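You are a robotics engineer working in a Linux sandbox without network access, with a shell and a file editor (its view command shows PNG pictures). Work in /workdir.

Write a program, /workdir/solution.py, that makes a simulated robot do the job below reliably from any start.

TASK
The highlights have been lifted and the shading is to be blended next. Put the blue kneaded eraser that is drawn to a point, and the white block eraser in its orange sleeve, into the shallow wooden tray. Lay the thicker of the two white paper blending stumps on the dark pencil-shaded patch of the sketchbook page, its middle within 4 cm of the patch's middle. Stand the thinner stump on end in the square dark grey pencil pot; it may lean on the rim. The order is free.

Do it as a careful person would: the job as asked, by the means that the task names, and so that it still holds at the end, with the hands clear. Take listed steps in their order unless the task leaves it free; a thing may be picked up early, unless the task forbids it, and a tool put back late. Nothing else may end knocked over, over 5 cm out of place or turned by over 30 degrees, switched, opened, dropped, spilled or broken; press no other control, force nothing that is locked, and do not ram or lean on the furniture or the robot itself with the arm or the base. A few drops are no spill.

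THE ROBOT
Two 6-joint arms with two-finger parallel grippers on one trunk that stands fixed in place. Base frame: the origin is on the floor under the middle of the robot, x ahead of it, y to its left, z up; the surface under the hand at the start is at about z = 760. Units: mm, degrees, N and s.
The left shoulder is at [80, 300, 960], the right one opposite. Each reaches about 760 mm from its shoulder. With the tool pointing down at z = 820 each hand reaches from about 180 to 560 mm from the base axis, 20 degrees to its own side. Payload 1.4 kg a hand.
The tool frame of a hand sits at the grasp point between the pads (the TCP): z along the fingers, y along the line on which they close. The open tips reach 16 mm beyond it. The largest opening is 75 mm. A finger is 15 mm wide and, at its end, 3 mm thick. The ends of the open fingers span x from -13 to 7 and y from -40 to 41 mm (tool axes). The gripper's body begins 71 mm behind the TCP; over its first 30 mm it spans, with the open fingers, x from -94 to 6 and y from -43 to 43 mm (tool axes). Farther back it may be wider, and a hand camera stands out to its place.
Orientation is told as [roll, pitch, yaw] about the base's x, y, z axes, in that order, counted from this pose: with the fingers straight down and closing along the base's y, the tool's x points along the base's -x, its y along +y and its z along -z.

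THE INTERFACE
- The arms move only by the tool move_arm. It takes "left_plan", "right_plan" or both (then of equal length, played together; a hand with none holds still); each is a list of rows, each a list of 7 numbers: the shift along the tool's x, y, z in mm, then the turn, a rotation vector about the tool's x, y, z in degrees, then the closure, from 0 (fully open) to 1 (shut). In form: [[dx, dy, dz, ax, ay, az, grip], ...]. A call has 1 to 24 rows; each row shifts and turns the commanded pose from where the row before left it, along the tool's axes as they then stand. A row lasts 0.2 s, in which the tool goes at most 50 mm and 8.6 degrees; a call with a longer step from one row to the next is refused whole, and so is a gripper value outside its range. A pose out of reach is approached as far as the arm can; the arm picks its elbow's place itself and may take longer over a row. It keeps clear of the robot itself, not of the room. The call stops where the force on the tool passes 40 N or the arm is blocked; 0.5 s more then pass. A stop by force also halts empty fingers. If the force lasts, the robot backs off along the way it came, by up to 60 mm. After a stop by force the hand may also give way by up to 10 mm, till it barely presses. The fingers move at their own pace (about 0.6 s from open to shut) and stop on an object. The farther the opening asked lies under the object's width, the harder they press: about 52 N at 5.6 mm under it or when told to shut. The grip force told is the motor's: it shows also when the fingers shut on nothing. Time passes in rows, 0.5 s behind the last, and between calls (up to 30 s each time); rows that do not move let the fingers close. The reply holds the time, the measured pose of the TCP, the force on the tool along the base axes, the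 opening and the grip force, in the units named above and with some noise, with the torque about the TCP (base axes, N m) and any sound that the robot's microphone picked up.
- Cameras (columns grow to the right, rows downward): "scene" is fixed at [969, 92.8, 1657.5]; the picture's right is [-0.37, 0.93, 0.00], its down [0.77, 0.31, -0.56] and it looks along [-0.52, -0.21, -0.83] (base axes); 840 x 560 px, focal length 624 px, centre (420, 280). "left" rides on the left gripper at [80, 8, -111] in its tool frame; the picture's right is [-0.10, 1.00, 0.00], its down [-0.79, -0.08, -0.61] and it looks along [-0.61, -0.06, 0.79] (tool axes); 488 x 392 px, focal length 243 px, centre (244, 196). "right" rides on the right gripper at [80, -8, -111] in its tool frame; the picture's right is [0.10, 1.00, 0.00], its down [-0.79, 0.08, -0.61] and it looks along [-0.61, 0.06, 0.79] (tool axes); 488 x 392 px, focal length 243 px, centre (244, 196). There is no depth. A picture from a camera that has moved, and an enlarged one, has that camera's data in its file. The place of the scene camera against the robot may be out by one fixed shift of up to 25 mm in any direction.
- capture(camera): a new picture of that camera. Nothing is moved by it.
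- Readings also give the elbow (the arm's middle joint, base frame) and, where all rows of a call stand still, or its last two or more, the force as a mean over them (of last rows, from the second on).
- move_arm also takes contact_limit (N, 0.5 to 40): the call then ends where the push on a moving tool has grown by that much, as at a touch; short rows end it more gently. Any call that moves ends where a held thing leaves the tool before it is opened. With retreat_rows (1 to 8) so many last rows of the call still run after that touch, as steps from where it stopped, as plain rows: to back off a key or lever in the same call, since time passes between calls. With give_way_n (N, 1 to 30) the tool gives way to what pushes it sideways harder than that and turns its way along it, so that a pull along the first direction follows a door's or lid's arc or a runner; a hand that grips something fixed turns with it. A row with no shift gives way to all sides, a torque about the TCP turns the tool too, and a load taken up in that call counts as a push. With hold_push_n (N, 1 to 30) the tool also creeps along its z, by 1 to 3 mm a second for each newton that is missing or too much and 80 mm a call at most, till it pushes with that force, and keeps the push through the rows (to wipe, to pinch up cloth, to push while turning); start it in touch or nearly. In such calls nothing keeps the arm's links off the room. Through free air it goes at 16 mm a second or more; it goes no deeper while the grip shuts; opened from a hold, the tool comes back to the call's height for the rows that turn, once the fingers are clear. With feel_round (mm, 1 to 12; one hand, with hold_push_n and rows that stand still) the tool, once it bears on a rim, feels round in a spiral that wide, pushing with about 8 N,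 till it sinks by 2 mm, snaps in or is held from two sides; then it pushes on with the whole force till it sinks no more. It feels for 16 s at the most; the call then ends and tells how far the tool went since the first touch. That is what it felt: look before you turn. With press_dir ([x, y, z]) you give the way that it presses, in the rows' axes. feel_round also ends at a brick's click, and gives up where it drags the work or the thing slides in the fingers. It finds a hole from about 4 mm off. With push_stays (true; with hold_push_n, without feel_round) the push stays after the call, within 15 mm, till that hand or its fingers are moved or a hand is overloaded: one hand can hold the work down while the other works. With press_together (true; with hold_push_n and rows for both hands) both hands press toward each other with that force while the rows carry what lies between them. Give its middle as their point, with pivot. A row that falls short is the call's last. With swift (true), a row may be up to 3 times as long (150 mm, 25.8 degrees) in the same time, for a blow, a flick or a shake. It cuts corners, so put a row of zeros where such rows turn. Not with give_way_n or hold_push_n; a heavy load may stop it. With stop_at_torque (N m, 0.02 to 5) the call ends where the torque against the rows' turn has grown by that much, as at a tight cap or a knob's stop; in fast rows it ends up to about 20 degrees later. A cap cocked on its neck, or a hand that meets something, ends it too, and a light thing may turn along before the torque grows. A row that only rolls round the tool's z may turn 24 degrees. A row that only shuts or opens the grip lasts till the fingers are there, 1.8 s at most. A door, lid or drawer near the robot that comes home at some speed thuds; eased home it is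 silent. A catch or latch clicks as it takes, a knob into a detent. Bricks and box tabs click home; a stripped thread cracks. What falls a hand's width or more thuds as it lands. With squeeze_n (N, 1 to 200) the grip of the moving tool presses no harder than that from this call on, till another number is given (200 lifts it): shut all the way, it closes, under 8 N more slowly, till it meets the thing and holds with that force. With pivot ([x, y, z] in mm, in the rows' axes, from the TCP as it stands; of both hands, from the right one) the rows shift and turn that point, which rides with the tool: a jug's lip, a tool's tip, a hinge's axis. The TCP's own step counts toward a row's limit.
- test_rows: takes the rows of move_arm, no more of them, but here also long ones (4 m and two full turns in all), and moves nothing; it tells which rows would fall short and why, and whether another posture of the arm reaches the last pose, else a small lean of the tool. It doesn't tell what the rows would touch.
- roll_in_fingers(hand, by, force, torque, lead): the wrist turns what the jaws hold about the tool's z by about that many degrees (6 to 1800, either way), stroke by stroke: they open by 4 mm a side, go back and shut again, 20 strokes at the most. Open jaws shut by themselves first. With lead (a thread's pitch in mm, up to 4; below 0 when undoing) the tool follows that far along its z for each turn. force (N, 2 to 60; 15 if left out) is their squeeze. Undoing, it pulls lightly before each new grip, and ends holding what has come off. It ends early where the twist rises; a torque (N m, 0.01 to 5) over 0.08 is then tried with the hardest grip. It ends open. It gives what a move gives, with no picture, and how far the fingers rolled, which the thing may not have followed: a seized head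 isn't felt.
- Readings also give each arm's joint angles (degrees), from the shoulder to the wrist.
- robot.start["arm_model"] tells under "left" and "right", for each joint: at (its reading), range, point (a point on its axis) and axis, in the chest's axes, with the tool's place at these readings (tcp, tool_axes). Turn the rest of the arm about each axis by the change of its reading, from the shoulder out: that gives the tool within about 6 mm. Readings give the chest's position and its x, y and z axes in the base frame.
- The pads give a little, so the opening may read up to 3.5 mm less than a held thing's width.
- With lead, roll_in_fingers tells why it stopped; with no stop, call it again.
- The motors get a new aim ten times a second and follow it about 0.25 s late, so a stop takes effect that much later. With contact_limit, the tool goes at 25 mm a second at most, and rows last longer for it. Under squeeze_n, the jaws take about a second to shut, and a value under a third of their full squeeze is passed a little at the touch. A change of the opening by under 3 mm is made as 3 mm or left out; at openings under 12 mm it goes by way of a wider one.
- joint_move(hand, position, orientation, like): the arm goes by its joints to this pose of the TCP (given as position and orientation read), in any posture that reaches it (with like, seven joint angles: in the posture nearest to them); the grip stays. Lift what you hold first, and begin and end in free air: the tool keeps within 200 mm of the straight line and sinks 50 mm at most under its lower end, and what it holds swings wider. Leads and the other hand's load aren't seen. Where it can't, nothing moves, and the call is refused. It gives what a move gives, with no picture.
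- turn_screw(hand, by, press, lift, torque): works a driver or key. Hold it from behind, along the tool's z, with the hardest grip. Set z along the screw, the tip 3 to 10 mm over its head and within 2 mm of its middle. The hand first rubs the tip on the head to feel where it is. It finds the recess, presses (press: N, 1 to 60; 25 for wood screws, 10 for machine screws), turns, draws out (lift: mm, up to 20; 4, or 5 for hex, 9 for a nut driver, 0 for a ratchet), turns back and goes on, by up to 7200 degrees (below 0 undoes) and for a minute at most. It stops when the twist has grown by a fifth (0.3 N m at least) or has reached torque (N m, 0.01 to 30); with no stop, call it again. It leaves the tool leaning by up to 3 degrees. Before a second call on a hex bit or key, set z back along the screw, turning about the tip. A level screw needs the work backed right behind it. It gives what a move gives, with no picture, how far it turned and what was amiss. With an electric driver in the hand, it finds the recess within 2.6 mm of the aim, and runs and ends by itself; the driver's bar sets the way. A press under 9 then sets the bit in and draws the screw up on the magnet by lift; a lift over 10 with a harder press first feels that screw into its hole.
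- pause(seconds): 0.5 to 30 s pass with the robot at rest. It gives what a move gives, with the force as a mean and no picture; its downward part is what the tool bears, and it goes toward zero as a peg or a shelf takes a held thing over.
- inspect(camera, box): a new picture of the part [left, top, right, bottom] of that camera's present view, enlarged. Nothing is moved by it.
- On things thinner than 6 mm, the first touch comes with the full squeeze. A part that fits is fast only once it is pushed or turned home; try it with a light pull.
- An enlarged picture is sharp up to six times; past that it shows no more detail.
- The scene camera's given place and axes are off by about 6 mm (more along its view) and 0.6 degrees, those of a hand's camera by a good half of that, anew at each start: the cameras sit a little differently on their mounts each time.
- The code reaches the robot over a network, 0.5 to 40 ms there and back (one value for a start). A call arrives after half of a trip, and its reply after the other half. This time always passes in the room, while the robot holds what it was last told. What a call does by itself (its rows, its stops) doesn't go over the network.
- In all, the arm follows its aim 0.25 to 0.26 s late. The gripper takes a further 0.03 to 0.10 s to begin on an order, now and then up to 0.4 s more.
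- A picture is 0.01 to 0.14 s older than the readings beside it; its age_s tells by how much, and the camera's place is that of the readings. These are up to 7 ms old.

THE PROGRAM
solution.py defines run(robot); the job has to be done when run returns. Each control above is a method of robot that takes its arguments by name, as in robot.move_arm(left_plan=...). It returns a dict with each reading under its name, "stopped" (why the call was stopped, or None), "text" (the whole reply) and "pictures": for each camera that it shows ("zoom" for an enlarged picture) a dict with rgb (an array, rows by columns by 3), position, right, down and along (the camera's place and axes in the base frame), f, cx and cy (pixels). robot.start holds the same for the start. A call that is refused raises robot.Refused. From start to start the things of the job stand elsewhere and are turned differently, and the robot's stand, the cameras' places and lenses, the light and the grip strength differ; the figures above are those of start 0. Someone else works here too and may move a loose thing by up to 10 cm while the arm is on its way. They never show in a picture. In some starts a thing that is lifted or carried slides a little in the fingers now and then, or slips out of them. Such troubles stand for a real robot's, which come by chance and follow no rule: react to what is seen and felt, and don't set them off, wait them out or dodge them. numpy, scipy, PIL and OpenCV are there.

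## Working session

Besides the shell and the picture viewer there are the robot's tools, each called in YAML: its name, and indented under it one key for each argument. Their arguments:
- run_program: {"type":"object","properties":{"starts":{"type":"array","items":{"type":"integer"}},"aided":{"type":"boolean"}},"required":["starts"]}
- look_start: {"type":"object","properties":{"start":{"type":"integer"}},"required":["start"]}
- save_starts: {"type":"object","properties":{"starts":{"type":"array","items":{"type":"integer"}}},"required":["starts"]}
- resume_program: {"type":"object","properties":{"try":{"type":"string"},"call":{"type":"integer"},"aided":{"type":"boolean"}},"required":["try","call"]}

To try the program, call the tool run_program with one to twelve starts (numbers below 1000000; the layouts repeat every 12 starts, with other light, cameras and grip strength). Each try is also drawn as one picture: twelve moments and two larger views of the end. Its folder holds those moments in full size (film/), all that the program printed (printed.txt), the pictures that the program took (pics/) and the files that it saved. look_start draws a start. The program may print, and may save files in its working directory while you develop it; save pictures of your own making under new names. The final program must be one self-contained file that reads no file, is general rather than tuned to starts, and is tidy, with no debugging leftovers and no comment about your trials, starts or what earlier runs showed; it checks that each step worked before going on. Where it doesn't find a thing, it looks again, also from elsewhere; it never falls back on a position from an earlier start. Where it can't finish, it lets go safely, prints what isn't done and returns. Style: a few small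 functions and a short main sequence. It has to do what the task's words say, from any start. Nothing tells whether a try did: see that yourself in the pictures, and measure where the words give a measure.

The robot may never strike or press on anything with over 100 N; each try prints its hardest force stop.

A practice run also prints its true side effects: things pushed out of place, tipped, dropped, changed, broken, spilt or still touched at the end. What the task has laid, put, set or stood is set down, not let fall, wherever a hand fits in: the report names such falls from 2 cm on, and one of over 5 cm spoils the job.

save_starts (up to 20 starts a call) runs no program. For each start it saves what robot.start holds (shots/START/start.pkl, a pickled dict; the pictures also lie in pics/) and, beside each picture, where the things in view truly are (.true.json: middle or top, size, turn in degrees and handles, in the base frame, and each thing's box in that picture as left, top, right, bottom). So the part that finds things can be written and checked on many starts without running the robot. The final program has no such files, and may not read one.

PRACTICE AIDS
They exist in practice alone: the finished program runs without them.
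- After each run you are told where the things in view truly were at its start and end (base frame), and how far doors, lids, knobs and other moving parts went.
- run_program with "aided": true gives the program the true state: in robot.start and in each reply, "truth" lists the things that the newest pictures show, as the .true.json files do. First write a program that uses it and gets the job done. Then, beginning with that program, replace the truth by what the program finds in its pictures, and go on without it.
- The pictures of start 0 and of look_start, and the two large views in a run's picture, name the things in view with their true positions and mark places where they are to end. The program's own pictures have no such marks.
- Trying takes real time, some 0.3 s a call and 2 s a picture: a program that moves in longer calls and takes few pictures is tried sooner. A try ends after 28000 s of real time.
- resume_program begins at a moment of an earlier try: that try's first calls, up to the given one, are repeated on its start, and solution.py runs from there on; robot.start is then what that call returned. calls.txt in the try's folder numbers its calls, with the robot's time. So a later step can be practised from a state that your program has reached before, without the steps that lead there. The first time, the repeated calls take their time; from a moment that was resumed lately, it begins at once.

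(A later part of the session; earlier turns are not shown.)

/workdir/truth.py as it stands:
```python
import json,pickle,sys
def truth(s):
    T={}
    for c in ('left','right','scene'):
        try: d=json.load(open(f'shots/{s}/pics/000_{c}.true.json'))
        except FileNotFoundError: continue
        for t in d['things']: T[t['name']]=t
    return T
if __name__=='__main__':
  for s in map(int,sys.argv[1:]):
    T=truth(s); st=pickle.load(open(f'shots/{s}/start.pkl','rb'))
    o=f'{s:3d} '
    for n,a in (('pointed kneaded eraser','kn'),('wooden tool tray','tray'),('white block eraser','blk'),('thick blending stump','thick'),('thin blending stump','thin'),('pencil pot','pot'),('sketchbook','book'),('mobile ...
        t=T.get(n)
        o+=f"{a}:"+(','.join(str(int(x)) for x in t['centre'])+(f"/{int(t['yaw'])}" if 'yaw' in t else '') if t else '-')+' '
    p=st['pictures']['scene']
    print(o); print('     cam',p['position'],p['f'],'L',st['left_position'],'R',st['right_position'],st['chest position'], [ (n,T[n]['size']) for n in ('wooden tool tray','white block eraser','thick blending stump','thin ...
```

View /workdir/runs/002_start4/pics/000_scene.png

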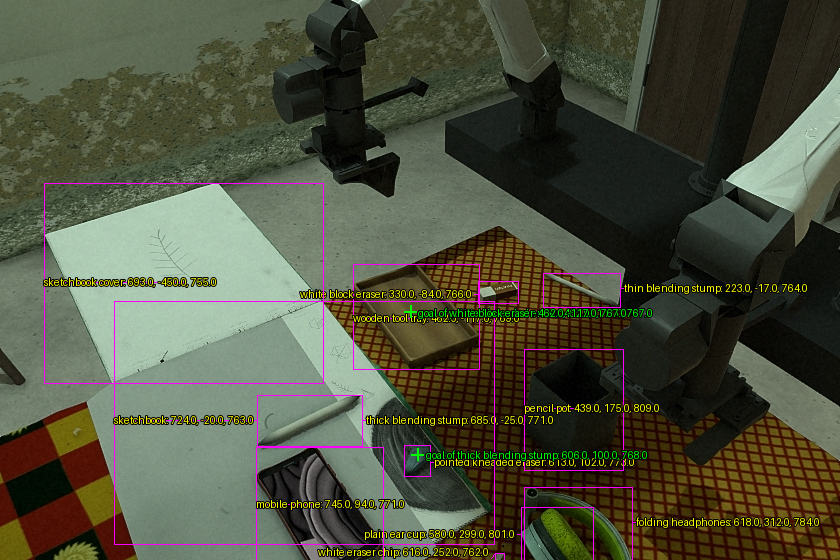

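```bash
cd /workdir; python3 -c "
from truth import truth
for s in (0,4,9):
    print(s)
    for n,t in truth(s).items(): print('  ',n,{k:v for k,v in t.items() if k not in ('name','box')})
"
```

```text
0
   pointed kneaded eraser {'centre': [384.0, -195.0, 772.0], 'corners': [[377.0, -209.0, 774.0], [409.0, -186.0, 771.0], [403.0, -183.0, 771.0], [366.0, -203.0, 771.0]], 'top_z': 782.0}
   wooden tool tray {'centre': [338.0, 7.0, 769.0], 'size': [190.0, 110.0, 18.0], 'yaw': -3.0, 'tilt': 0, 'foot_top_z': [760.0, 778.0]}
   white block eraser {'centre': [468.0, 132.0, 766.0], 'size': [58.0, 22.0, 13.0], 'yaw': -78.0, 'tilt': 0, 'foot_top_z': [760.0, 773.0]}
   thick blending stump {'centre': [460.0, -320.0, 771.0], 'size': [145.0, 12.0, 12.0], 'yaw': -180.0, 'tilt': 0, 'foot_top_z': [765.0, 777.0]}
   sketchbook {'centre': [499.0, -314.0, 763.0], 'size': [322.0, 430.0, 5.0], 'yaw': 179.0, 'tilt': 0, 'foot_top_z': [760.0, 765.0]}
   thin blending stump {'centre': [638.0, 151.0, 764.0], 'size': [130.0, 8.0, 8.0], 'yaw': -36.0, 'tilt': 0, 'foot_top_z': [760.0, 768.0]}
   pencil pot {'centre': [717.0, 5.0, 809.0], 'size': [78.0, 78.0, 98.0], 'yaw': 10.0, 'tilt': 0, 'foot_top_z': [760.0, 858.0]}
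   phone volume key {'centre': [477.0, -238.0, 771.0], 'handles': [[475.0, -238.0, 771.0]], 'moves': 'slides', 'axis': [1.0, -0.02, 0.0], 'now': -0.0, 'shut_open': [0.0, 1.0]}
   mobile phone {'centre': [516.0, -199.0, 771.0], 'size': [79.0, 162.0, 12.0], 'yaw': 179.0, 'tilt': 0, 'foot_top_z': [765.0, 777.0]}
   thin paper sheet {'centre': [555.0, -310.0, 765.0], 'corners': [[680.0, -514.0, 765.0], [709.0, -104.0, 764.0], [432.0, -85.0, 765.0], [401.0, -522.0, 765.0]], 'top_z': 765.0, 'own_corners': [[709.0, -104.0, 764.0], [432.0, -85.0, 765.0], [401.0, -522.0, 765.0], [680.0, -514.0, 765.0]], 'lies_open': 1.0}
   plain wooden pencil {'centre': [724.0, -439.0, 763.0], 'size': [131.0, 7.0, 6.0], 'yaw': 85.0, 'tilt': 0, 'foot_top_z': [760.0, 766.0]}
   round kneaded eraser {'centre': [779.0, -396.0, 769.0], 'corners': [[787.0, -409.0, 764.0], [789.0, -386.0, 767.0], [770.0, -383.0, 770.0], [769.0, -406.0, 772.0]], 'top_z': 779.0}
   clear wrapper {'centre': [783.0, -402.0, 761.0], 'corners': [[806.0, -423.0, 762.0], [802.0, -386.0, 760.0], [764.0, -377.0, 760.0], [748.0, -404.0, 761.0]], 'top_z': 762.0, 'own_corners': [[802.0, -386.0, 760.0], [764.0, -377.0, 760.0], [765.0, -419.0, 761.0], [806.0, -423.0, 762.0]], 'lies_open': 1.0}
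   yellow pencil {'centre': [680.0, -598.0, 764.0], 'size': [160.0, 8.0, 7.0], 'yaw': -108.0, 'tilt': 0, 'foot_top_z': [760.0, 767.0]}
   dark green pencil {'centre': [701.0, -585.0, 764.0], 'size': [150.0, 8.0, 7.0], 'yaw': -102.0, 'tilt': 0, 'foot_top_z': [760.0, 767.0]}
   keyed ear cup {'centre': [821.0, -222.0, 800.0], 'handles': [[811.0, -208.0, 834.0]], 'moves': 'turns', 'axis': [0.0, 0.0, 1.0], 'pivot': [772.0, -263.0, 807.0], 'now': 0.0, 'shut_open': [0.0, 95.0]}
4
   pointed kneaded eraser {'centre': [613.0, 102.0, 773.0], 'corners': [[635.0, 106.0, 771.0], [638.0, 111.0, 771.0], [603.0, 111.0, 774.0], [600.0, 90.0, 771.0]], 'top_z': 782.0}
   wooden tool tray {'centre': [462.0, -117.0, 769.0], 'size': [190.0, 110.0, 18.0], 'yaw': 82.0, 'tilt': 0, 'foot_top_z': [760.0, 778.0]}
   white block eraser {'centre': [330.0, -84.0, 766.0], 'size': [58.0, 22.0, 13.0], 'yaw': -16.0, 'tilt': 0, 'foot_top_z': [760.0, 773.0]}
   thick blending stump {'centre': [685.0, -25.0, 771.0], 'size': [145.0, 12.0, 12.0], 'yaw': 178.0, 'tilt': 0, 'foot_top_z': [766.0, 777.0]}
   sketchbook {'centre': [724.0, -20.0, 763.0], 'size': [322.0, 430.0, 5.0], 'yaw': 177.0, 'tilt': 0, 'foot_top_z': [760.0, 765.0]}
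   thin blending stump {'centre': [223.0, -17.0, 764.0], 'size': [130.0, 8.0, 8.0], 'yaw': 106.0, 'tilt': 0, 'foot_top_z': [760.0, 768.0]}
   pencil pot {'centre': [439.0, 175.0, 809.0], 'size': [78.0, 78.0, 98.0], 'yaw': -91.0, 'tilt': 0, 'foot_top_z': [760.0, 858.0]}
   plain ear cup {'centre': [580.0, 299.0, 801.0], 'handles': [[606.0, 293.0, 829.0]], 'moves': 'turns', 'axis': [0.0, 0.0, -1.0], 'pivot': [558.0, 234.0, 807.0], 'now': 0.0, 'shut_open': [0.0, 95.0]}
   folding headphones {'centre': [618.0, 312.0, 784.0], 'size': [172.0, 204.0, 47.0], 'yaw': -90.0, 'tilt': 0, 'foot_top_z': [760.0, 807.0]}
   white eraser chip {'centre': [616.0, 252.0, 762.0], 'size': [11.0, 14.0, 4.0], 'yaw': -90.0, 'tilt': 0, 'foot_top_z': [760.0, 764.0]}
   keyed ear cup {'centre': [672.0, 321.0, 800.0], 'handles': [[658.0, 311.0, 834.0]], 'moves': 'turns', 'axis': [0.0, 0.0, 1.0], 'pivot': [713.0, 272.0, 807.0], 'now': 0.0, 'shut_open': [0.0, 95.0]}
   sketchbook cover {'centre': [693.0, -450.0, 755.0], 'handles': [[681.0, -661.0, 748.0]], 'moves': 'turns', 'axis': [-1.0, 0.05, 0.0], 'pivot': [714.0, -235.0, 766.0], 'now': -2.0, 'shut_open': [180.0, 0.0]}
   mobile phone {'centre': [745.0, 94.0, 771.0], 'size': [79.0, 162.0, 12.0], 'yaw': 177.0, 'tilt': 0, 'foot_top_z': [766.0, 777.0]}
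   eraser case lid {'centre': [697.0, 580.0, 787.0], 'handles': [[670.0, 580.0, 787.0]], 'moves': 'turns', 'axis': [0.0, 1.0, 0.0], 'pivot': [727.0, 580.0, 787.0], 'now': -0.0, 'shut_open': [0.0, 120.0]}
   eraser case {'centre': [700.0, 580.0, 773.0], 'size': [62.0, 52.0, 26.0], 'yaw': -90.0, 'tilt': 0, 'foot_top_z': [760.0, 786.0]}
9
   pointed kneaded eraser {'centre': [536.0, -127.0, 772.0], 'corners': [[542.0, -149.0, 771.0], [547.0, -151.0, 771.0], [542.0, -115.0, 772.0], [522.0, -116.0, 771.0]], 'top_z': 782.0}
   wooden tool tray {'centre': [333.0, 16.0, 769.0], 'size': [190.0, 110.0, 18.0], 'yaw': -13.0, 'tilt': 0, 'foot_top_z': [760.0, 778.0]}
   white block eraser {'centre': [415.0, 188.0, 766.0], 'size': [58.0, 22.0, 13.0], 'yaw': 78.0, 'tilt': 0, 'foot_top_z': [760.0, 773.0]}
   thick blending stump {'centre': [417.0, -211.0, 771.0], 'size': [145.0, 12.0, 12.0], 'yaw': 94.0, 'tilt': 0, 'foot_top_z': [766.0, 777.0]}
   sketchbook {'centre': [426.0, -249.0, 763.0], 'size': [322.0, 430.0, 5.0], 'yaw': 93.0, 'tilt': 0, 'foot_top_z': [760.0, 765.0]}
   thin blending stump {'centre': [495.0, 172.0, 764.0], 'size': [130.0, 8.0, 8.0], 'yaw': 120.0, 'tilt': 0, 'foot_top_z': [760.0, 768.0]}
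   pencil pot {'centre': [688.0, 51.0, 809.0], 'size': [78.0, 78.0, 98.0], 'yaw': -178.0, 'tilt': 0, 'foot_top_z': [760.0, 858.0]}
   thin paper sheet {'centre': [433.0, -306.0, 765.0], 'corners': [[239.0, -444.0, 765.0], [649.0, -444.0, 764.0], [649.0, -167.0, 765.0], [211.0, -167.0, 765.0]], 'top_z': 766.0, 'own_corners': [[649.0, -444.0, 764.0], [649.0, -167.0, 765.0], [211.0, -167.0, 765.0], [239.0, -444.0, 765.0]], 'lies_open': 1.0}
   mobile phone {'centre': [542.0, -259.0, 771.0], 'size': [79.0, 162.0, 12.0], 'yaw': 93.0, 'tilt': 0, 'foot_top_z': [766.0, 777.0]}
   plain wooden pencil {'centre': [674.0, -439.0, 763.0], 'size': [131.0, 7.0, 6.0], 'yaw': 85.0, 'tilt': 0, 'foot_top_z': [760.0, 766.0]}
   round kneaded eraser {'centre': [729.0, -396.0, 769.0], 'corners': [[737.0, -409.0, 764.0], [739.0, -386.0, 767.0], [720.0, -383.0, 770.0], [719.0, -406.0, 772.0]], 'top_z': 779.0}
   clear wrapper {'centre': [733.0, -402.0, 761.0], 'corners': [[756.0, -423.0, 762.0], [752.0, -386.0, 760.0], [714.0, -377.0, 760.0], [698.0, -404.0, 761.0]], 'top_z': 762.0, 'own_corners': [[752.0, -386.0, 760.0], [714.0, -377.0, 760.0], [715.0, -419.0, 761.0], [756.0, -423.0, 762.0]], 'lies_open': 1.0}
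   keyed ear cup {'centre': [771.0, -222.0, 800.0], 'handles': [[761.0, -208.0, 834.0]], 'moves': 'turns', 'axis': [0.0, 0.0, 1.0], 'pivot': [722.0, -263.0, 807.0], 'now': 0.0, 'shut_open': [0.0, 95.0]}
   yellow pencil {'centre': [630.0, -598.0, 764.0], 'size': [160.0, 8.0, 7.0], 'yaw': -108.0, 'tilt': 0, 'foot_top_z': [760.0, 767.0]}
   dark green pencil {'centre': [651.0, -585.0, 764.0], 'size': [150.0, 8.0, 7.0], 'yaw': -102.0, 'tilt': 0, 'foot_top_z': [760.0, 767.0]}
   plain ear cup {'centre': [749.0, -130.0, 801.0], 'handles': [[743.0, -156.0, 829.0]], 'moves': 'turns', 'axis': [0.0, 0.0, -1.0], 'pivot': [684.0, -108.0, 807.0], 'now': 0.0, 'shut_open': [0.0, 95.0]}
```

```bash
cd /workdir
cat > kin.py <<'E'
import numpy as np
from scipy.spatial.transform import Rotation as Rot
DOWN=np.diag([-1.,1.,-1.])
def unit(v): 
    v=np.asarray(v,float); return v/np.linalg.norm(v)
def rot(v): return Rot.from_rotvec(np.asarray(v,float),degrees=True).as_matrix()
def rv(R): return Rot.from_matrix(R).as_rotvec(degrees=True)
def from_rpy(a): return Rot.from_euler('xyz',a,degrees=True).as_matrix()@DOWN
def to_rpy(R): return Rot.from_matrix(R@DOWN).as_euler('xyz',degrees=True)
def fk(m,q,chest=(0,0,960)):
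    R=np.eye(3);t=np.zeros(3)
    for a,p,q0,qi in zip(m['axis'],m['point'],m['at'],q):
        Ri=rot(np.array(a)*(qi-q0)); p=np.array(p)
        t=t+R@(p-Ri@p); R=R@Ri
    return R@np.array(m['tcp'])+t+chest, R@np.array(m['tool_axes']).T
E
cat > solution.py <<'E'
import numpy as np, pickle
from scipy.spatial.transform import Rotation as Rot
DOWN=np.diag([-1.,1.,-1.])
def rot(v): return Rot.from_rotvec(np.asarray(v,float),degrees=True).as_matrix()
def rv(R): return Rot.from_matrix(R).as_rotvec(degrees=True)
def from_rpy(a): return Rot.from_euler('xyz',a,degrees=True).as_matrix()@DOWN
LOG=[]
def run(robot):
    s=robot.start
    cmd={h:(np.array(s[h+'_position']),from_rpy(s[h+'_orientation'])) for h in('left','right')}
    def show(tag,r,h):
        LOG.append((tag,r,cmd[h]))
        print(tag,'t',r['clock'],'cmd',cmd[h][0].round(1),'pos',r[h+'_position'],'ori',r[h+'_orientation'],'F',r[h+'_force'],'gap',r[h+'_finger_gap'],r[h+'_grip_force'],'stop',r['stopped'],list(r.get('pictures',{})))
    def go(h,p,R=None,g=0,step=30,tag='',**kw):
        p0,R0=cmd[h]; R=R0 if R is None else R; p=np.array(p,float)
        w=rv(R0.T@R); n=int(max(1,np.ceil(np.linalg.norm(p-p0)/step),np.ceil(np.linalg.norm(w)/7)))
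        rows=[[*( (R0@rot(w*i/n)).T@(p-p0)/n),*(w/n),g] for i in range(n)]
        r=robot.move_arm(**{h+'_plan':[[float(x) for x in row] for row in rows]},**kw)
        cmd[h]=(p,R); show(tag,r,h); return r
    r=go('right',[350,-480,950],DOWN,tag='park'); print(r['text']); print(r.keys())
    LOG.append(('scene',robot.capture(camera='scene'),None))
    h='left'
    go(h,[450,200,900],DOWN,tag='a')
    go(h,[450,200,900],tag='still')
    go(h,[450,200,900],tag='still')
    for i in range(4): go(h,[450+2*(i+1),200,900],tag='x+2')
    for i in range(4): go(h,[458-2*(i+1),200,900],tag='x-2')
    for i in range(4): go(h,[450,200+2*(i+1),900],tag='y+2')
    for i in range(4): go(h,[450,208-2*(i+1),900],tag='y-2')
    for i in range(4): go(h,[450,200,900+3*(i+1)],tag='z+3')
    for i in range(4): go(h,[450,200,912-3*(i+1)],tag='z-3')
    for z in (860,820,800):
        go(h,[450,200,z],g=0.5,tag='down'); LOG.append(('pic',robot.capture(camera=h),None))
    for z in range(796,758,-3): go(h,[450,200,z],g=0.5,tag='touch')
    LOG.append(('pic',robot.capture(camera=h),None))
    LOG.append(('zoom',robot.inspect(camera='scene',box=[500,250,700,420]),None))
    go(h,[450,200,820],g=0.5,tag='up')
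    r=go(h,[450,200,765],g=0.5,tag='contact',contact_limit=4,step=5); print(r['text'])
    r=go(h,cmd[h][0],g=0.5,tag='still')
    r=go(h,cmd[h][0]+[0,0,40],g=0.5,tag='up40')
    r=go(h,cmd[h][0],g=1,tag='shut')
    r=robot.capture(camera=h); LOG.append(('pic',r,None)); print(r.keys()); print(r['text'])
    print(robot.test_rows(left_plan=[[-300,0,0,0,0,0,0]]))
    pickle.dump(LOG,open('log.pkl','wb'))
E
```

```text
(no output)
```

run_program:
  starts: [0]
  aided: true

```text
start 0: the program ran to its end; ended at 40 s after 57 calls; force stops 0; side effects: none; picture: runs/003_start0/film.png
truly, at the start (base frame, mm): pointed kneaded eraser middle [384.0, -195.0, 772.0]; wooden tool tray middle [338.0, 7.0, 769.0], turned -3.0 degrees; white block eraser middle [468.0, 132.0, 766.0], turned -78.0 degrees; thick blending stump middle [460.0, -320.0, 771.0], turned -180.0 degrees; sketchbook middle [499.0, -314.0, 763.0], turned 179.0 degrees; thin blending stump middle [638.0, 151.0, 764.0], turned -36.0 degrees; pencil pot middle [717.0, 5.0, 809.0], turned 10.0 degrees; phone volume key middle [477.0, -238.0, 771.0], slid to -0.0 (shut 0.0, open 1.0); mobile phone middle [516.0, -199.0, 771.0], turned 179.0 degrees; thin paper sheet middle [555.0, -310.0, 765.0], its own corners [[709.0, -104.0, 764.0], [432.0, -85.0, 765.0], [401.0, -522.0, 765.0], [680.0, -514.0, 765.0]], 100% lying open; plain wooden pencil middle [724.0, -439.0, 763.0], turned 85.0 degrees; round kneaded eraser middle [779.0, -396.0, 769.0]; clear wrapper middle [783.0, -402.0, 761.0], its own corners [[802.0, -386.0, 760.0], [764.0, -377.0, 760.0], [765.0, -419.0, 761.0], [806.0, -423.0, 762.0]], 100% lying open; yellow pencil middle [680.0, -598.0, 764.0], turned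 -108.0 degrees; dark green pencil middle [701.0, -585.0, 764.0], turned -102.0 degrees; keyed ear cup middle [821.0, -222.0, 800.0], turned to 0.0 degrees (shut 0.0, open 95.0)
truly, at the end (base frame, mm): pointed kneaded eraser middle [384.0, -195.0, 772.0]; wooden tool tray middle [338.0, 7.0, 769.0], turned -3.0 degrees; white block eraser middle [468.0, 132.0, 766.0], turned -78.0 degrees; thick blending stump middle [460.0, -320.0, 771.0], turned -180.0 degrees; sketchbook middle [499.0, -314.0, 763.0], turned 179.0 degrees; thin blending stump middle [638.0, 151.0, 764.0], turned -36.0 degrees; pencil pot middle [717.0, 5.0, 809.0], turned 10.0 degrees; pencil shaving middle [315.0, -473.0, 761.0], turned -180.0 degrees; thin paper sheet middle [555.0, -310.0, 765.0], its own corners [[709.0, -104.0, 764.0], [432.0, -85.0, 765.0], [401.0, -522.0, 765.0], [680.0, -514.0, 765.0]], 100% lying open; sketchbook cover middle [482.0, -744.0, 763.0], turned to 0.0 degrees (shut 180.0, open 0.0); mobile phone middle [516.0, -199.0, 771.0], turned 179.0 degrees; yellow pencil middle [680.0, -598.0, 764.0], turned -108.0 degrees; dark green pencil middle [701.0, -585.0, 764.0], turned -102.0 degrees; plain wooden pencil middle [724.0, -439.0, 763.0], turned 85.0 degrees
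truly, parts that move: phone volume key slides from 0 (shut) to 1 (open) mm: -0 at the start, -0 to -0 on the way, -0 at the end; keyed ear cup turns from 0 (shut) to 95 (open) degrees: 0 at the start, 0 to 0 on the way, 0 at the end; sketchbook cover turns from 180 (shut) to 0 (open) degrees: 0 at the start, 0 to 0 on the way, 0 at the end
e shoulder); short by 217.0 mm and 0.0 degrees; no clear posture reaches the last pose from here)', 'truth': [{'name': 'pointed kneaded eraser', 'centre': [384.0, -195.0, 772.0], 'corners': [[377.0, -209.0, 774.0], [409.0, -186.0, 771.0], [403.0, -183.0, 771.0], [366.0, -203.0, 771.0]], 'top_z': 782.0}, {'name': 'wooden tool tray', 'centre': [338.0, 7.0, 769.0], 'size': [190.0, 110.0, 18.0], 'yaw': -3.0, 'tilt': 0, 'foot_top_z': [760.0, 778.0]}, {'name': 'white block eraser', 'centre': [468.0, 132.0, 766.0], 'size': [58.0, 22.0, 13.0], 'yaw': -78.0, 'tilt': 0, 'foot_top_z': [760.0, 773.0]}, {'name': 'thick blending stump', 'centre': [460.0, -320.0, 771.0], 'size': [145.0, 12.0, 12.0], 'yaw': -180.0, 'tilt': 0, 'foot_top_z': [765.0, 777.0]}, {'name': 'sketchbook', 'centre': [499.0, -314.0, 763.0], 'size': [322.0, 430.0, 5.0], 'yaw': 179.0, 'tilt': 0, 'foot_top_z': [760.0, 765.0]}, {'name': 'thin blending stump', 'centre': [638.0, 151.0, 764.0], 'size': [130.0, 8.0, 8.0], 'yaw': -36.0, 'tilt': 0, 'foot_top_z': [760.0, 768.0]}, {'name': 'pencil pot', 'centre': [717.0, 5.0, 809.0], 'size': [78.0, 78.0, 98.0], 'yaw': 10.0, 'tilt': 0, 'foot_top_z': [760.0, 858.0]}, {'name': 'thin paper sheet', 'centre': [555.0, -310.0, 765.0], 'corners': [[680.0, -514.0, 765.0], [709.0, -104.0, 764.0], [432.0, -85.0, 765.0], [401.0, -522.0, 765.0]], 'top_z': 765.0, 'own_corners': [[709.0, -104.0, 764.0], [432.0, -85.0, 765.0], [401.0, -522.0, 765.0], [680.0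, -514.0, 765.0]], 'lies_open': 1.0}, {'name': 'phone volume key', 'centre': [477.0, -238.0, 771.0], 'handles': [[475.0, -238.0, 771.0]], 'moves': 'slides', 'axis': [1.0, -0.02, 0.0], 'now': -0.0, 'shut_open': [0.0, 1.0]}, {'name': 'sketchbook cover', 'centre': [482.0, -744.0, 763.0], 'handles': [[477.0, -956.0, 763.0]], 'moves': 'turns', 'axis': [-1.0, 0.02, 0.0], 'pivot': [496.0, -529.0, 765.0], 'now': 0.0, 'shut_open': [180.0, 0.0]}, {'name': 'mobile phone', 'centre': [516.0, -199.0, 771.0], 'size': [79.0, 162.0, 12.0], 'yaw': 179.0, 'tilt': 0, 'foot_top_z': [765.0, 777.0]}, {'name': 'yellow pencil', 'centre': [680.0, -598.0, 764.0], 'size': [160.0, 8.0, 7.0], 'yaw': -108.0, 'tilt': 0, 'foot_top_z': [760.0, 767.0]}, {'name': 'dark green pencil', 'centre': [701.0, -585.0, 764.0], 'size': [150.0, 8.0, 7.0], 'yaw': -102.0, 'tilt': 0, 'foot_top_z': [760.0, 767.0]}, {'name': 'plain wooden pencil', 'centre': [724.0, -439.0, 763.0], 'size': [131.0, 7.0, 6.0], 'yaw': 85.0, 'tilt': 0, 'foot_top_z': [760.0, 766.0]}], 'pictures': {}}
```

```bash
cd /workdir; ls runs/003_start0 runs/003_start0/pics | head -30; cut -c1-260 runs/003_start0/printed.txt | sed 's/\[ */[/g; s/, /,/g'
```

```text
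runs/003_start0:
calls.txt
film
film.png
log.pkl
pics
printed.txt
solution.py

runs/003_start0/pics:
000_left.json
000_left.png
000_right.json
000_right.png
000_scene.json
000_scene.png
002_scene.json
002_scene.png
035_left.json
035_left.png
037_left.json
037_left.png
039_left.json
039_left.png
055_left.json
055_left.png
056_zoom.json
056_zoom.png
063_left.json
063_left.png
park t 1.9 cmd [350. -480.  950.] pos [349.1,-479.4,953.4] ori [-0.7,-0.3,-0.1] F [-3.9,3.3,-1.5] gap 75.0 0.0 stop None []
clock: 1.9
left_position: [397.7,302.7,886.2]
left_orientation: [0.4,-0.2,-0.1]
left_force: [-0.1,0.8,0.4]
left_moment: [0.04,0.01,0.0]
left_finger_gap: 75.0
left_grip_force: 0.1
left_joint angles: [-0.2,26.7,0.0,93.1,60.1,90.4,-0.3]
left_elbow: [198.0,301.0,1195.9]
right_position: [349.1,-479.4,953.4]
right_orientation: [-0.7,-0.3,-0.1]
right_force: [-3.9,3.3,-1.5]
right_moment: [-0.05,-0.04,-0.05]
right_finger_gap: 75.0
right_grip_force: 0.0
right_joint angles: [-28.2,23.2,0.0,82.6,73.6,90.5,-28.1]
right_elbow: [169.0,-357.9,1203.1]
right joints allow a turn about the tool's z of: [150.0,-90.0]
chest position: [0.1,-0.0,960.2]
chest axes: [[1.0,0.0,0.0],[0.0,1.0,0.0],[0.0,0.0,1.0]]
dict_keys(['stopped','text','clock','left_position','left_orientation','left_force','left_moment','left_finger_gap','left_grip_force','left_joint angles','left_elbow','right_position','right_orientation','right_force','right_moment','right_finge
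a t 3.3 cmd [450. 200. 900.] pos [449.3,202.3,901.0] ori [-0.1,-0.6,-0.4] F [-7.4,1.5,-1.3] gap 75.0 0.1 stop None []
still t 4.0 cmd [450. 200. 900.] pos [449.5,201.9,901.1] ori [-0.1,-0.7,-0.4] F [-6.2,1.6,-1.6] gap 75.0 0.1 stop None []
still t 4.7 cmd [450. 200. 900.] pos [449.5,201.9,901.1] ori [-0.1,-0.7,-0.4] F [-4.9,2.0,-0.8] gap 75.0 0.0 stop None []
x+2 t 5.5 cmd [452. 200. 900.] pos [451.5,201.3,901.3] ori [-0.1,-0.6,-0.4] F [-6.6,1.6,-1.6] gap 75.0 0.1 stop None []
x+2 t 6.2 cmd [454. 200. 900.] pos [454.0,201.2,902.4] ori [-0.1,-0.6,-0.4] F [-11.0,2.4,-2.6] gap 75.0 0.0 stop None []
x+2 t 6.9 cmd [456. 200. 900.] pos [455.4,201.0,902.2] ori [-0.1,-0.6,-0.4] F [-5.9,1.5,-0.3] gap 75.0 0.1 stop None []
x+2 t 7.6 cmd [458. 200. 900.] pos [457.7,199.9,901.8] ori [-0.1,-0.6,-0.4] F [-6.8,2.6,-1.4] gap 75.0 0.1 stop None []
x-2 t 8.3 cmd [456. 200. 900.] pos [457.6,200.2,901.3] ori [-0.1,-0.6,-0.4] F [1.7,-0.5,0.6] gap 75.0 0.1 stop None []
x-2 t 9.1 cmd [454. 200. 900.] pos [454.4,200.4,898.3] ori [0.1,0.1,-0.4] F [3.0,-1.2,0.7] gap 75.0 0.1 stop None []
x-2 t 9.9 cmd [452. 200. 900.] pos [451.4,201.1,895.5] ori [0.2,0.7,-0.2] F [11.2,-2.5,0.0] gap 75.0 0.0 stop None []
x-2 t 10.6 cmd [450. 200. 900.] pos [450.1,201.2,894.8] ori [0.3,0.8,-0.1] F [6.2,-1.2,-1.0] gap 75.0 0.1 stop None []
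y+2 t 11.3 cmd [450. 202. 900.] pos [449.7,202.6,895.2] ori [0.2,0.8,0.0] F [10.7,-2.5,0.2] gap 75.0 0.2 stop None []
y+2 t 12.0 cmd [450. 204. 900.] pos [449.2,203.2,894.5] ori [0.3,0.9,0.0] F [2.5,-1.7,0.3] gap 75.0 0.2 stop None []
y+2 t 12.8 cmd [450. 206. 900.] pos [449.2,205.0,894.7] ori [0.3,0.8,0.2] F [5.4,-1.9,0.7] gap 75.0 0.1 stop None []
y+2 t 13.5 cmd [450. 208. 900.] pos [449.3,207.4,895.0] ori [0.3,0.8,0.2] F [5.4,-1.8,0.1] gap 75.0 0.1 stop None []
y-2 t 14.2 cmd [450. 206. 900.] pos [449.2,206.6,894.9] ori [0.3,0.9,0.1] F [1.6,0.7,-1.5] gap 75.0 0.1 stop None []
y-2 t 14.9 cmd [450. 204. 900.] pos [448.6,205.0,895.0] ori [0.3,0.9,0.0] F [-2.4,1.3,-2.6] gap 75.0 0.1 stop None []
y-2 t 15.6 cmd [450. 202. 900.] pos [448.4,203.8,895.1] ori [0.3,0.9,-0.1] F [-0.2,0.4,-0.7] gap 75.0 0.1 stop None []
y-2 t 16.4 cmd [450. 200. 900.] pos [448.1,202.0,895.1] ori [0.3,0.9,-0.1] F [0.5,0.0,-1.6] gap 75.0 0.1 stop None []
z+3 t 17.1 cmd [450. 200. 903.] pos [448.3,201.9,896.6] ori [0.3,0.8,-0.1] F [-1.3,0.6,-1.9] gap 75.0 0.1 stop None []
z+3 t 17.8 cmd [450. 200. 906.] pos [448.8,202.0,899.3] ori [0.2,0.7,-0.1] F [-1.4,1.3,-1.0] gap 75.0 0.1 stop None []
z+3 t 18.5 cmd [450. 200. 909.] pos [448.1,202.0,900.7] ori [0.3,0.9,-0.1] F [-1.4,0.1,-3.2] gap 75.0 0.1 stop None []
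z+3 t 19.2 cmd [450. 200. 912.] pos [448.8,201.9,905.7] ori [0.3,0.9,-0.1] F [-3.0,1.5,-3.7] gap 75.0 0.1 stop None []
z-3 t 19.9 cmd [450. 200. 909.] pos [449.8,201.7,905.1] ori [0.2,0.6,-0.1] F [4.5,-0.4,0.6] gap 75.0 0.0 stop None []
z-3 t 20.7 cmd [450. 200. 906.] pos [450.4,201.7,903.3] ori [0.2,0.4,-0.1] F [8.8,-1.7,2.2] gap 75.0 0.0 stop None []
z-3 t 21.4 cmd [450. 200. 903.] pos [449.8,201.1,900.1] ori [0.2,0.5,-0.1] F [3.3,-0.8,0.7] gap 75.0 0.1 stop None []
z-3 t 22.1 cmd [450. 200. 900.] pos [450.1,200.8,897.1] ori [0.1,0.3,-0.1] F [5.0,-0.6,1.1] gap 75.0 0.1 stop None []
down t 23.0 cmd [450. 200. 860.] pos [452.1,200.1,865.1] ori [-0.2,-1.0,-0.1] F [1.1,0.2,1.4] gap 38.0 0.1 stop None []
down t 24.0 cmd [450. 200. 820.] pos [452.6,200.1,826.3] ori [-0.1,-0.8,-0.1] F [-2.2,1.5,1.0] gap 38.0 0.0 stop None []
down t 24.7 cmd [450. 200. 800.] pos [452.2,199.8,805.4] ori [-0.1,-0.7,-0.1] F [-0.4,-0.2,1.5] gap 38.0 0.0 stop None []
touch t 25.4 cmd [450. 200. 796.] pos [452.4,199.8,802.3] ori [-0.1,-0.8,-0.1] F [-3.8,1.6,1.4] gap 38.0 0.1 stop None []
touch t 26.1 cmd [450. 200. 793.] pos [452.4,199.7,798.2] ori [-0.1,-0.7,-0.1] F [-1.3,0.8,1.7] gap 38.0 0.1 stop None []
touch t 26.9 cmd [450. 200. 790.] pos [453.0,199.7,796.1] ori [-0.1,-0.7,-0.1] F [-0.8,0.0,1.0] gap 38.0 0.1 stop None []
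touch t 27.6 cmd [450. 200. 787.] pos [452.3,199.9,792.6] ori [-0.1,-0.7,-0.1] F [-1.7,0.0,1.1] gap 38.0 0.0 stop None []
touch t 28.3 cmd [450. 200. 784.] pos [451.8,199.9,790.1] ori [-0.1,-0.8,-0.1] F [-0.1,-0.4,0.5] gap 38.0 0.1 stop None []
touch t 29.0 cmd [450. 200. 781.] pos [452.1,200.4,786.0] ori [-0.1,-0.8,0.0] F [0.4,1.0,2.9] gap 38.0 0.1 stop None []
touch t 29.8 cmd [450. 200. 778.] pos [452.4,199.9,783.0] ori [-0.1,-0.8,-0.1] F [0.9,0.9,1.9] gap 38.0 0.0 stop None []
touch t 30.5 cmd [450. 200. 775.] pos [452.3,200.2,779.8] ori [-0.1,-0.7,0.0] F [0.5,-0.5,0.9] gap 38.0 0.1 stop None []
touch t 31.2 cmd [450. 200. 772.] pos [452.6,199.7,777.5] ori [-0.1,-0.8,-0.1] F [-0.1,0.4,1.0] gap 38.0 0.0 stop None []
touch t 31.9 cmd [450. 200. 769.] pos [452.0,200.2,775.5] ori [-0.1,-0.8,-0.1] F [-2.0,-0.2,3.4] gap 38.0 0.1 stop None []
touch t 32.6 cmd [450. 200. 766.] pos [451.9,199.9,775.4] ori [-0.1,-0.8,-0.1] F [-1.2,-0.3,4.6] gap 38.0 0.0 stop None []
touch t 33.4 cmd [450. 200. 763.] pos [451.9,199.8,775.2] ori [-0.1,-0.8,-0.1] F [-0.8,1.7,6.4] gap 38.0 0.1 stop None []
touch t 34.1 cmd [450. 200. 760.] pos [451.9,199.8,775.1] ori [-0.1,-0.8,-0.1] F [-3.3,1.0,6.1] gap 38.0 0.0 stop None []
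up t 35.0 cmd [450. 200. 820.] pos [446.2,201.1,812.0] ori [0.3,0.9,-0.1] F [-0.1,-0.2,-2.3] gap 38.0 0.0 stop None []
contact t 37.5 cmd [450. 200. 765.] pos [451.5,199.9,785.2] ori [0.0,-0.3,-0.1] F [0.7,0.0,-0.3] gap 38.0 0.0 stop stopped in row 10 (left hand): the force on the tool changed by as much as was asked; the commanded pose now lies on the row's line,as far
clock: 37.5
left_position: [451.5,199.9,785.2]
left_orientation: [0.0,-0.3,-0.1]
left_force: [0.7,0.0,-0.3]
left_moment: [-0.02,0.01,-0.04]
left_finger_gap: 38.0
left_grip_force: 0.0
left_joint angles: [13.0,48.6,0.0,80.8,50.3,90.1,12.9]
left_elbow: [272.2,251.1,1135.1]
right_position: [349.9,-480.3,953.3]
right_orientation: [-0.8,-0.4,-0.1]
right_force: [0.7,-0.5,0.3]
right_moment: [-0.05,-0.01,0.0]
right_finger_gap: 75.0
right_grip_force: 0.1
right_joint angles: [-28.2,23.3,0.0,82.4,73.6,90.5,-28.1]
right_elbow: [170.0,-359.0,1202.1]
left joints allow a turn about the tool's z of: [130.0,-100.0]
chest position: [0.1,-0.0,960.2]
chest axes: [[1.0,0.0,0.0],[0.0,1.0,0.0],[0.0,0.0,1.0]]
stopped in row 10 (left hand): the force on the tool changed by as much as was asked; the commanded pose now lies on the row's line,as far along as the tool got
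still t 38.2 cmd [450. 200. 765.] pos [449.4,200.7,785.3] ori [0.0,0.2,0.0] F [-2.6,0.1,-0.5] gap 38.0 0.0 stop None []
up40 t 39.1 cmd [450. 200. 805.] pos [446.1,201.7,818.8] ori [0.2,1.0,0.0] F [0.5,-0.4,-2.8] gap 38.0 0.0 stop None []
shut t 40.3 cmd [450. 200. 805.] pos [446.3,201.2,818.9] ori [0.3,0.9,0.0] F [2.7,-1.2,-1.8] gap 0.0 40.5 stop None []
dict_keys(['stopped','text','taken','truth','pictures'])
taken
{'stopped': None,'text': 'left hand would fall short: row 1 (row 1: joint 4 at its end (1 is at the shoulder); short by 217.0 mm and 0.0 degrees; no clear posture reaches the last pose from here)','left hand would fall short': 'row 1 (row 1: joint 4 at its e
```

```bash
cd /workdir; python3 -c "
from PIL import Image
W=Image.new('RGB',(488*3,392*2))
for i,n in enumerate(['035_left','037_left','039_left','055_left','063_left']):
    W.paste(Image.open(f'runs/003_start0/pics/{n}.png'),(488*(i%3),392*(i//3)))
z=Image.open('runs/003_start0/pics/056_zoom.png'); print(z.size)
W.paste(z.resize((461,392)),(976,392))
W.save('v/a.png')
"; cat runs/003_start0/pics/056_zoom.json; echo; tail -1 runs/003_start0/printed.txt | cut -c1-700; grep -a "^contact" runs/003_start0/printed.txt
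```

```text
(840, 560)
{"position": [969.0, 92.8, 1657.5], "right": [-0.3736, 0.9276, 0.0], "down": [0.7669, 0.3088, -0.5625], "along": [-0.5218, -0.2101, -0.8268], "f": 2054.8, "cx": -172.9, "cy": 98.8, "age_s": 0.092}
{'stopped': None, 'text': 'left hand would fall short: row 1 (row 1: joint 4 at its end (1 is at the shoulder); short by 217.0 mm and 0.0 degrees; no clear posture reaches the last pose from here)', 'left hand would fall short': 'row 1 (row 1: joint 4 at its end (1 is at the shoulder); short by 217.0 mm and 0.0 degrees; no clear posture reaches the last pose from here)', 'truth': [{'name': 'pointed kneaded eraser', 'centre': [384.0, -195.0, 772.0], 'corners': [[377.0, -209.0, 774.0], [409.0, -186.0, 771.0], [403.0, -183.0, 771.0], [366.0, -203.0, 771.0]], 'top_z': 782.0}, {'name': 'wooden tool tray', 'centre': [338.0, 7.0, 769.0], 'size': [190.0, 110.0, 18.0], 'yaw': -3.0, 'tilt': 0, 'foot_t
contact t 37.5 cmd [450. 200. 765.] pos [451.5, 199.9, 785.2] ori [0.0, -0.3, -0.1] F [0.7, 0.0, -0.3] gap 38.0 0.0 stop stopped in row 10 (left hand): the force on the tool changed by as much as was asked; the commanded pose now lies on the row's line, as far along as the tool got []
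```

View /workdir/v/a.png

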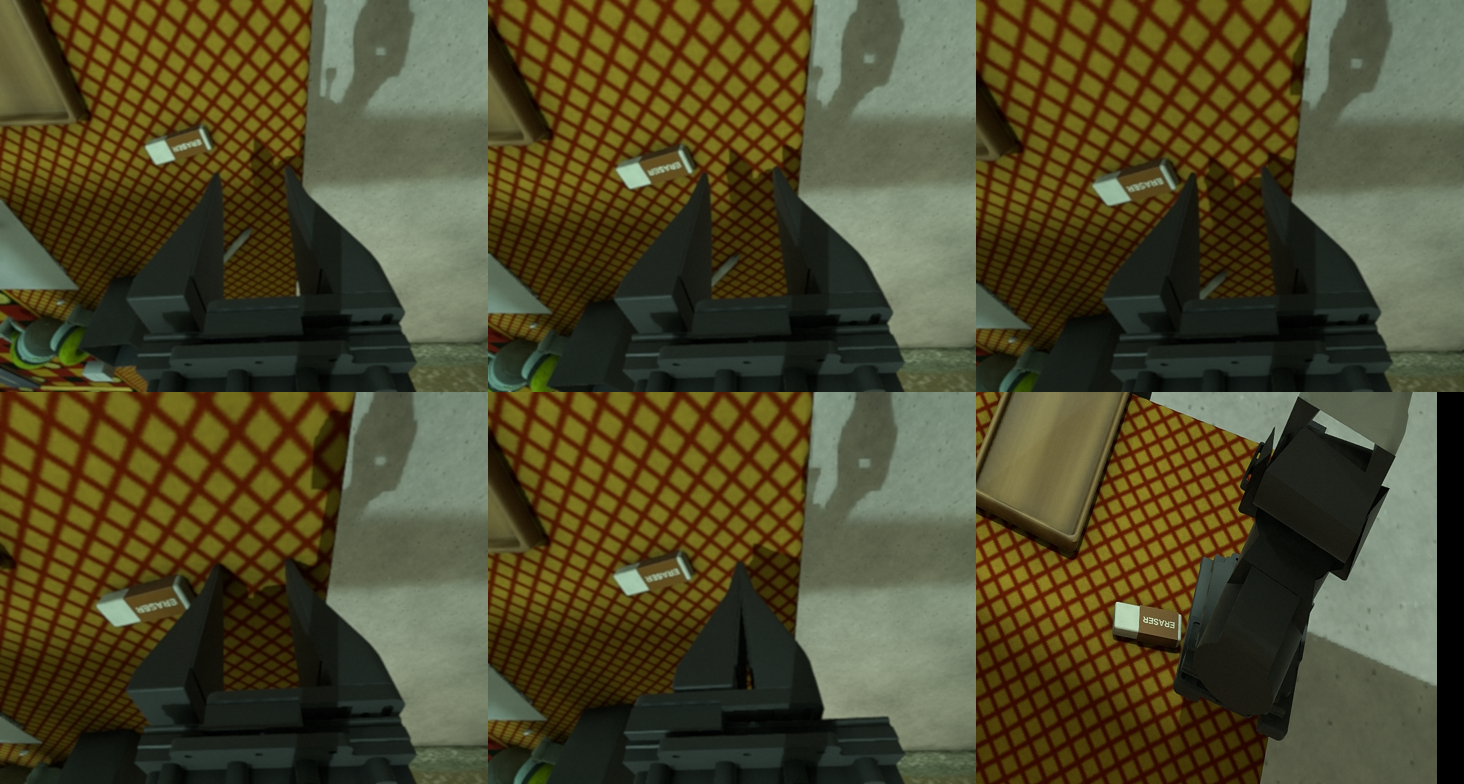

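```bash
cd /workdir; python3 -c "
import pickle,json
L=pickle.load(open('runs/003_start0/log.pkl','rb'))
for tag,r,c in L:
    if tag=='pic':
        print(r['truth']); print({k:v for k,v in r['pictures']['left'].items() if k!='rgb'}); break
for s in (0,4):
  for c in ('left','right'):
    print(s,c,[(t['name'],t.get('box')) for t in json.load(open(f'shots/{s}/pics/000_{c}.true.json'))['things']])
"
```

```text
[{'name': 'pointed kneaded eraser', 'centre': [384.0, -195.0, 772.0], 'corners': [[377.0, -209.0, 774.0], [409.0, -186.0, 771.0], [403.0, -183.0, 771.0], [366.0, -203.0, 771.0]], 'top_z': 782.0}, {'name': 'wooden tool tray', 'centre': [338.0, 7.0, 769.0], 'size': [190.0, 110.0, 18.0], 'yaw': -3.0, 'tilt': 0, 'foot_top_z': [760.0, 778.0]}, {'name': 'white block eraser', 'centre': [468.0, 132.0, 766.0], 'size': [58.0, 22.0, 13.0], 'yaw': -78.0, 'tilt': 0, 'foot_top_z': [760.0, 773.0]}, {'name': 'thick blending stump', 'centre': [460.0, -320.0, 771.0], 'size': [145.0, 12.0, 12.0], 'yaw': -180.0, 'tilt': 0, 'foot_top_z': [765.0, 777.0]}, {'name': 'sketchbook', 'centre': [499.0, -314.0, 763.0], 'size': [322.0, 430.0, 5.0], 'yaw': 179.0, 'tilt': 0, 'foot_top_z': [760.0, 765.0]}, {'name': 'thin blending stump', 'centre': [638.0, 151.0, 764.0], 'size': [130.0, 8.0, 8.0], 'yaw': -36.0, 'tilt': 0, 'foot_top_z': [760.0, 768.0]}, {'name': 'pencil pot', 'centre': [717.0, 5.0, 809.0], 'size': [78.0, 78.0, 98.0], 'yaw': 10.0, 'tilt': 0, 'foot_top_z': [760.0, 858.0]}, {'name': 'thin paper sheet', 'centre': [555.0, -310.0, 765.0], 'corners': [[680.0, -514.0, 765.0], [709.0, -104.0, 764.0], [432.0, -85.0, 765.0], [401.0, -522.0, 765.0]], 'top_z': 765.0, 'own_corners': [[709.0, -104.0, 764.0], [432.0, -85.0, 765.0], [401.0, -522.0, 765.0], [680.0, -514.0, 765.0]], 'lies_open': 1.0},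 {'name': 'phone volume key', 'centre': [477.0, -238.0, 771.0], 'handles': [[475.0, -238.0, 771.0]], 'moves': 'slides', 'axis': [1.0, -0.02, 0.0], 'now': -0.0, 'shut_open': [0.0, 1.0]}, {'name': 'sketchbook cover', 'centre': [482.0, -744.0, 763.0], 'handles': [[477.0, -956.0, 763.0]], 'moves': 'turns', 'axis': [-1.0, 0.02, 0.0], 'pivot': [496.0, -529.0, 765.0], 'now': 0.0, 'shut_open': [180.0, 0.0]}, {'name': 'mobile phone', 'centre': [516.0, -199.0, 771.0], 'size': [79.0, 162.0, 12.0], 'yaw': 179.0, 'tilt': 0, 'foot_top_z': [765.0, 777.0]}, {'name': 'yellow pencil', 'centre': [680.0, -598.0, 764.0], 'size': [160.0, 8.0, 7.0], 'yaw': -108.0, 'tilt': 0, 'foot_top_z': [760.0, 767.0]}, {'name': 'dark green pencil', 'centre': [701.0, -585.0, 764.0], 'size': [150.0, 8.0, 7.0], 'yaw': -102.0, 'tilt': 0, 'foot_top_z': [760.0, 767.0]}, {'name': 'plain wooden pencil', 'centre': [724.0, -439.0, 763.0], 'size': [131.0, 7.0, 6.0], 'yaw': 85.0, 'tilt': 0, 'foot_top_z': [760.0, 766.0]}]
{'position': array([369.9, 208.3, 973.9]), 'right': array([ 9.810e-02,  9.952e-01, -8.000e-04]), 'down': array([ 0.7752, -0.0759,  0.6271]), 'along': array([ 0.624 , -0.0621, -0.7789]), 'f': 243.4, 'cx': 244.0, 'cy': 196.0, 'age_s': 0.087}
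0 left [('pointed kneaded eraser', None), ('wooden tool tray', [0, 113, 34, 175]), ('white block eraser', [84, 172, 138, 202]), ('thick blending stump', None), ('sketchbook', [0, 251, 36, 285]), ('thin blending stump', None), ('pencil pot', [40, 289, 120, 367]), ('phone volume key', None), ('mobile phone', None), ('thin paper sheet', [0, 253, 49, 299]), ('plain wooden pencil', None), ('round kneaded eraser', None), ('clear wrapper', None), ('yellow pencil', None), ('dark green pencil', None), ('keyed ear cup', [0, 323, 36, 370])]
0 right [('pointed kneaded eraser', [349, 106, 378, 154]), ('wooden tool tray', [466, 154, 488, 194]), ('white block eraser', None), ('thick blending stump', [214, 110, 235, 227]), ('sketchbook', [0, 0, 476, 259]), ('thin blending stump', [453, 306, 488, 321]), ('pencil pot', [367, 309, 456, 392]), ('phone volume key', [285, 197, 301, 202]), ('mobile phone', [247, 193, 390, 252]), ('thin paper sheet', [10, 89, 436, 310]), ('plain wooden pencil', None), ('round kneaded eraser', None), ('clear wrapper', None), ('yellow pencil', [0, 260, 62, 282]), ('dark green pencil', [0, 270, 59, 287]), ('keyed ear cup', None)]
4 left [('pointed kneaded eraser', None), ('wooden tool tray', [0, 191, 23, 234]), ('white block eraser', None), ('thick blending stump', [57, 268, 97, 313]), ('sketchbook', [0, 241, 201, 320]), ('thin blending stump', None), ('pencil pot', [27, 127, 179, 252]), ('plain ear cup', [203, 235, 289, 296]), ('folding headphones', [199, 214, 318, 314]), ('white eraser chip', None), ('keyed ear cup', [242, 280, 292, 311]), ('sketchbook cover', [0, 310, 29, 333]), ('mobile phone', [188, 296, 199, 318]), ('eraser case lid', [418, 289, 473, 311]), ('eraser case', [419, 276, 467, 291])]
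4 right [('pointed kneaded eraser', None), ('wooden tool tray', [318, 116, 488, 235]), ('white block eraser', [474, 59, 488, 83]), ('thick blending stump', [383, 274, 426, 324]), ('sketchbook', [268, 232, 488, 311]), ('thin blending stump', None), ('pencil pot', None), ('plain ear cup', None), ('folding headphones', None), ('white eraser chip', None), ('keyed ear cup', None), ('sketchbook cover', [0, 197, 293, 321]), ('mobile phone', [400, 306, 488, 339]), ('eraser case lid', None), ('eraser case', None)]
```

```bash
cd /workdir; cat > vis.py <<'E'
import numpy as np, cv2, json, pickle
from PIL import Image
def axes(p): return np.array([p['right'],p['down'],p['along']],float)
def project(p,X):
    c=(np.asarray(X,float)-p['position'])@axes(p).T
    return c[...,:2]/c[...,2:]*p['f']+[p['cx'],p['cy']]
def back(p,uv,z):
    uv=np.asarray(uv,float)
    d=np.concatenate([(uv-[p['cx'],p['cy']])/p['f'],np.ones(uv.shape[:-1]+(1,))],-1)@axes(p)
    return p['position']+d*((z-p['position'][2])/d[...,2:])
def top(p,x0,x1,y0,y1,z,res=1.0):
    X,Y=np.meshgrid(np.arange(x0,x1,res),np.arange(y0,y1,res),indexing='ij')
    P=np.stack([X,Y,np.full_like(X,z)],-1)
    uv=project(p,P).astype(np.float32)-0.5
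    ok=((P-p['position'])@np.array(p['along']))>1
    uv[~ok]=-10
    return cv2.remap(p['rgb'],uv[...,0],uv[...,1],cv2.INTER_LINEAR)
def load(path):
    p=json.load(open(path+'.json')); p={k:(np.array(v) if isinstance(v,list) else v) for k,v in p.items()}
    p['rgb']=np.array(Image.open(path+'.png').convert('RGB')); return p
def sheet(ims,cols,path,scale=1):
    h=max(i.shape[0] for i in ims); w=max(i.shape[1] for i in ims)
    rows=(len(ims)+cols-1)//cols
    W=np.zeros((h*rows,w*cols,3),np.uint8)
    for k,i in enumerate(ims):
        if i.ndim==2: i=np.dstack([i]*3)
        W[h*(k//cols):h*(k//cols)+i.shape[0],w*(k%cols):w*(k%cols)+i.shape[1]]=np.clip(i,0,255)
    if scale!=1: W=cv2.resize(W,None,fx=scale,fy=scale,interpolation=cv2.INTER_AREA if scale<1 else cv2.INTER_CUBIC)
    Image.fromarray(W).save(path)
E
python3 -c "
from vis import *
ims=[]
for n in ['002_scene','000_left','035_left','037_left','039_left','055_left']:
    p=load('runs/003_start0/pics/'+n); im=top(p,330,570,20,280,760,0.6).copy()
    cv2.drawMarker(im,(int((132-20)/.6),int((468-330)/.6)),(255,0,255),0,12)
    ims.append(im)
sheet(ims,3,'v/a.png')
"
```

```text
(no output)
```

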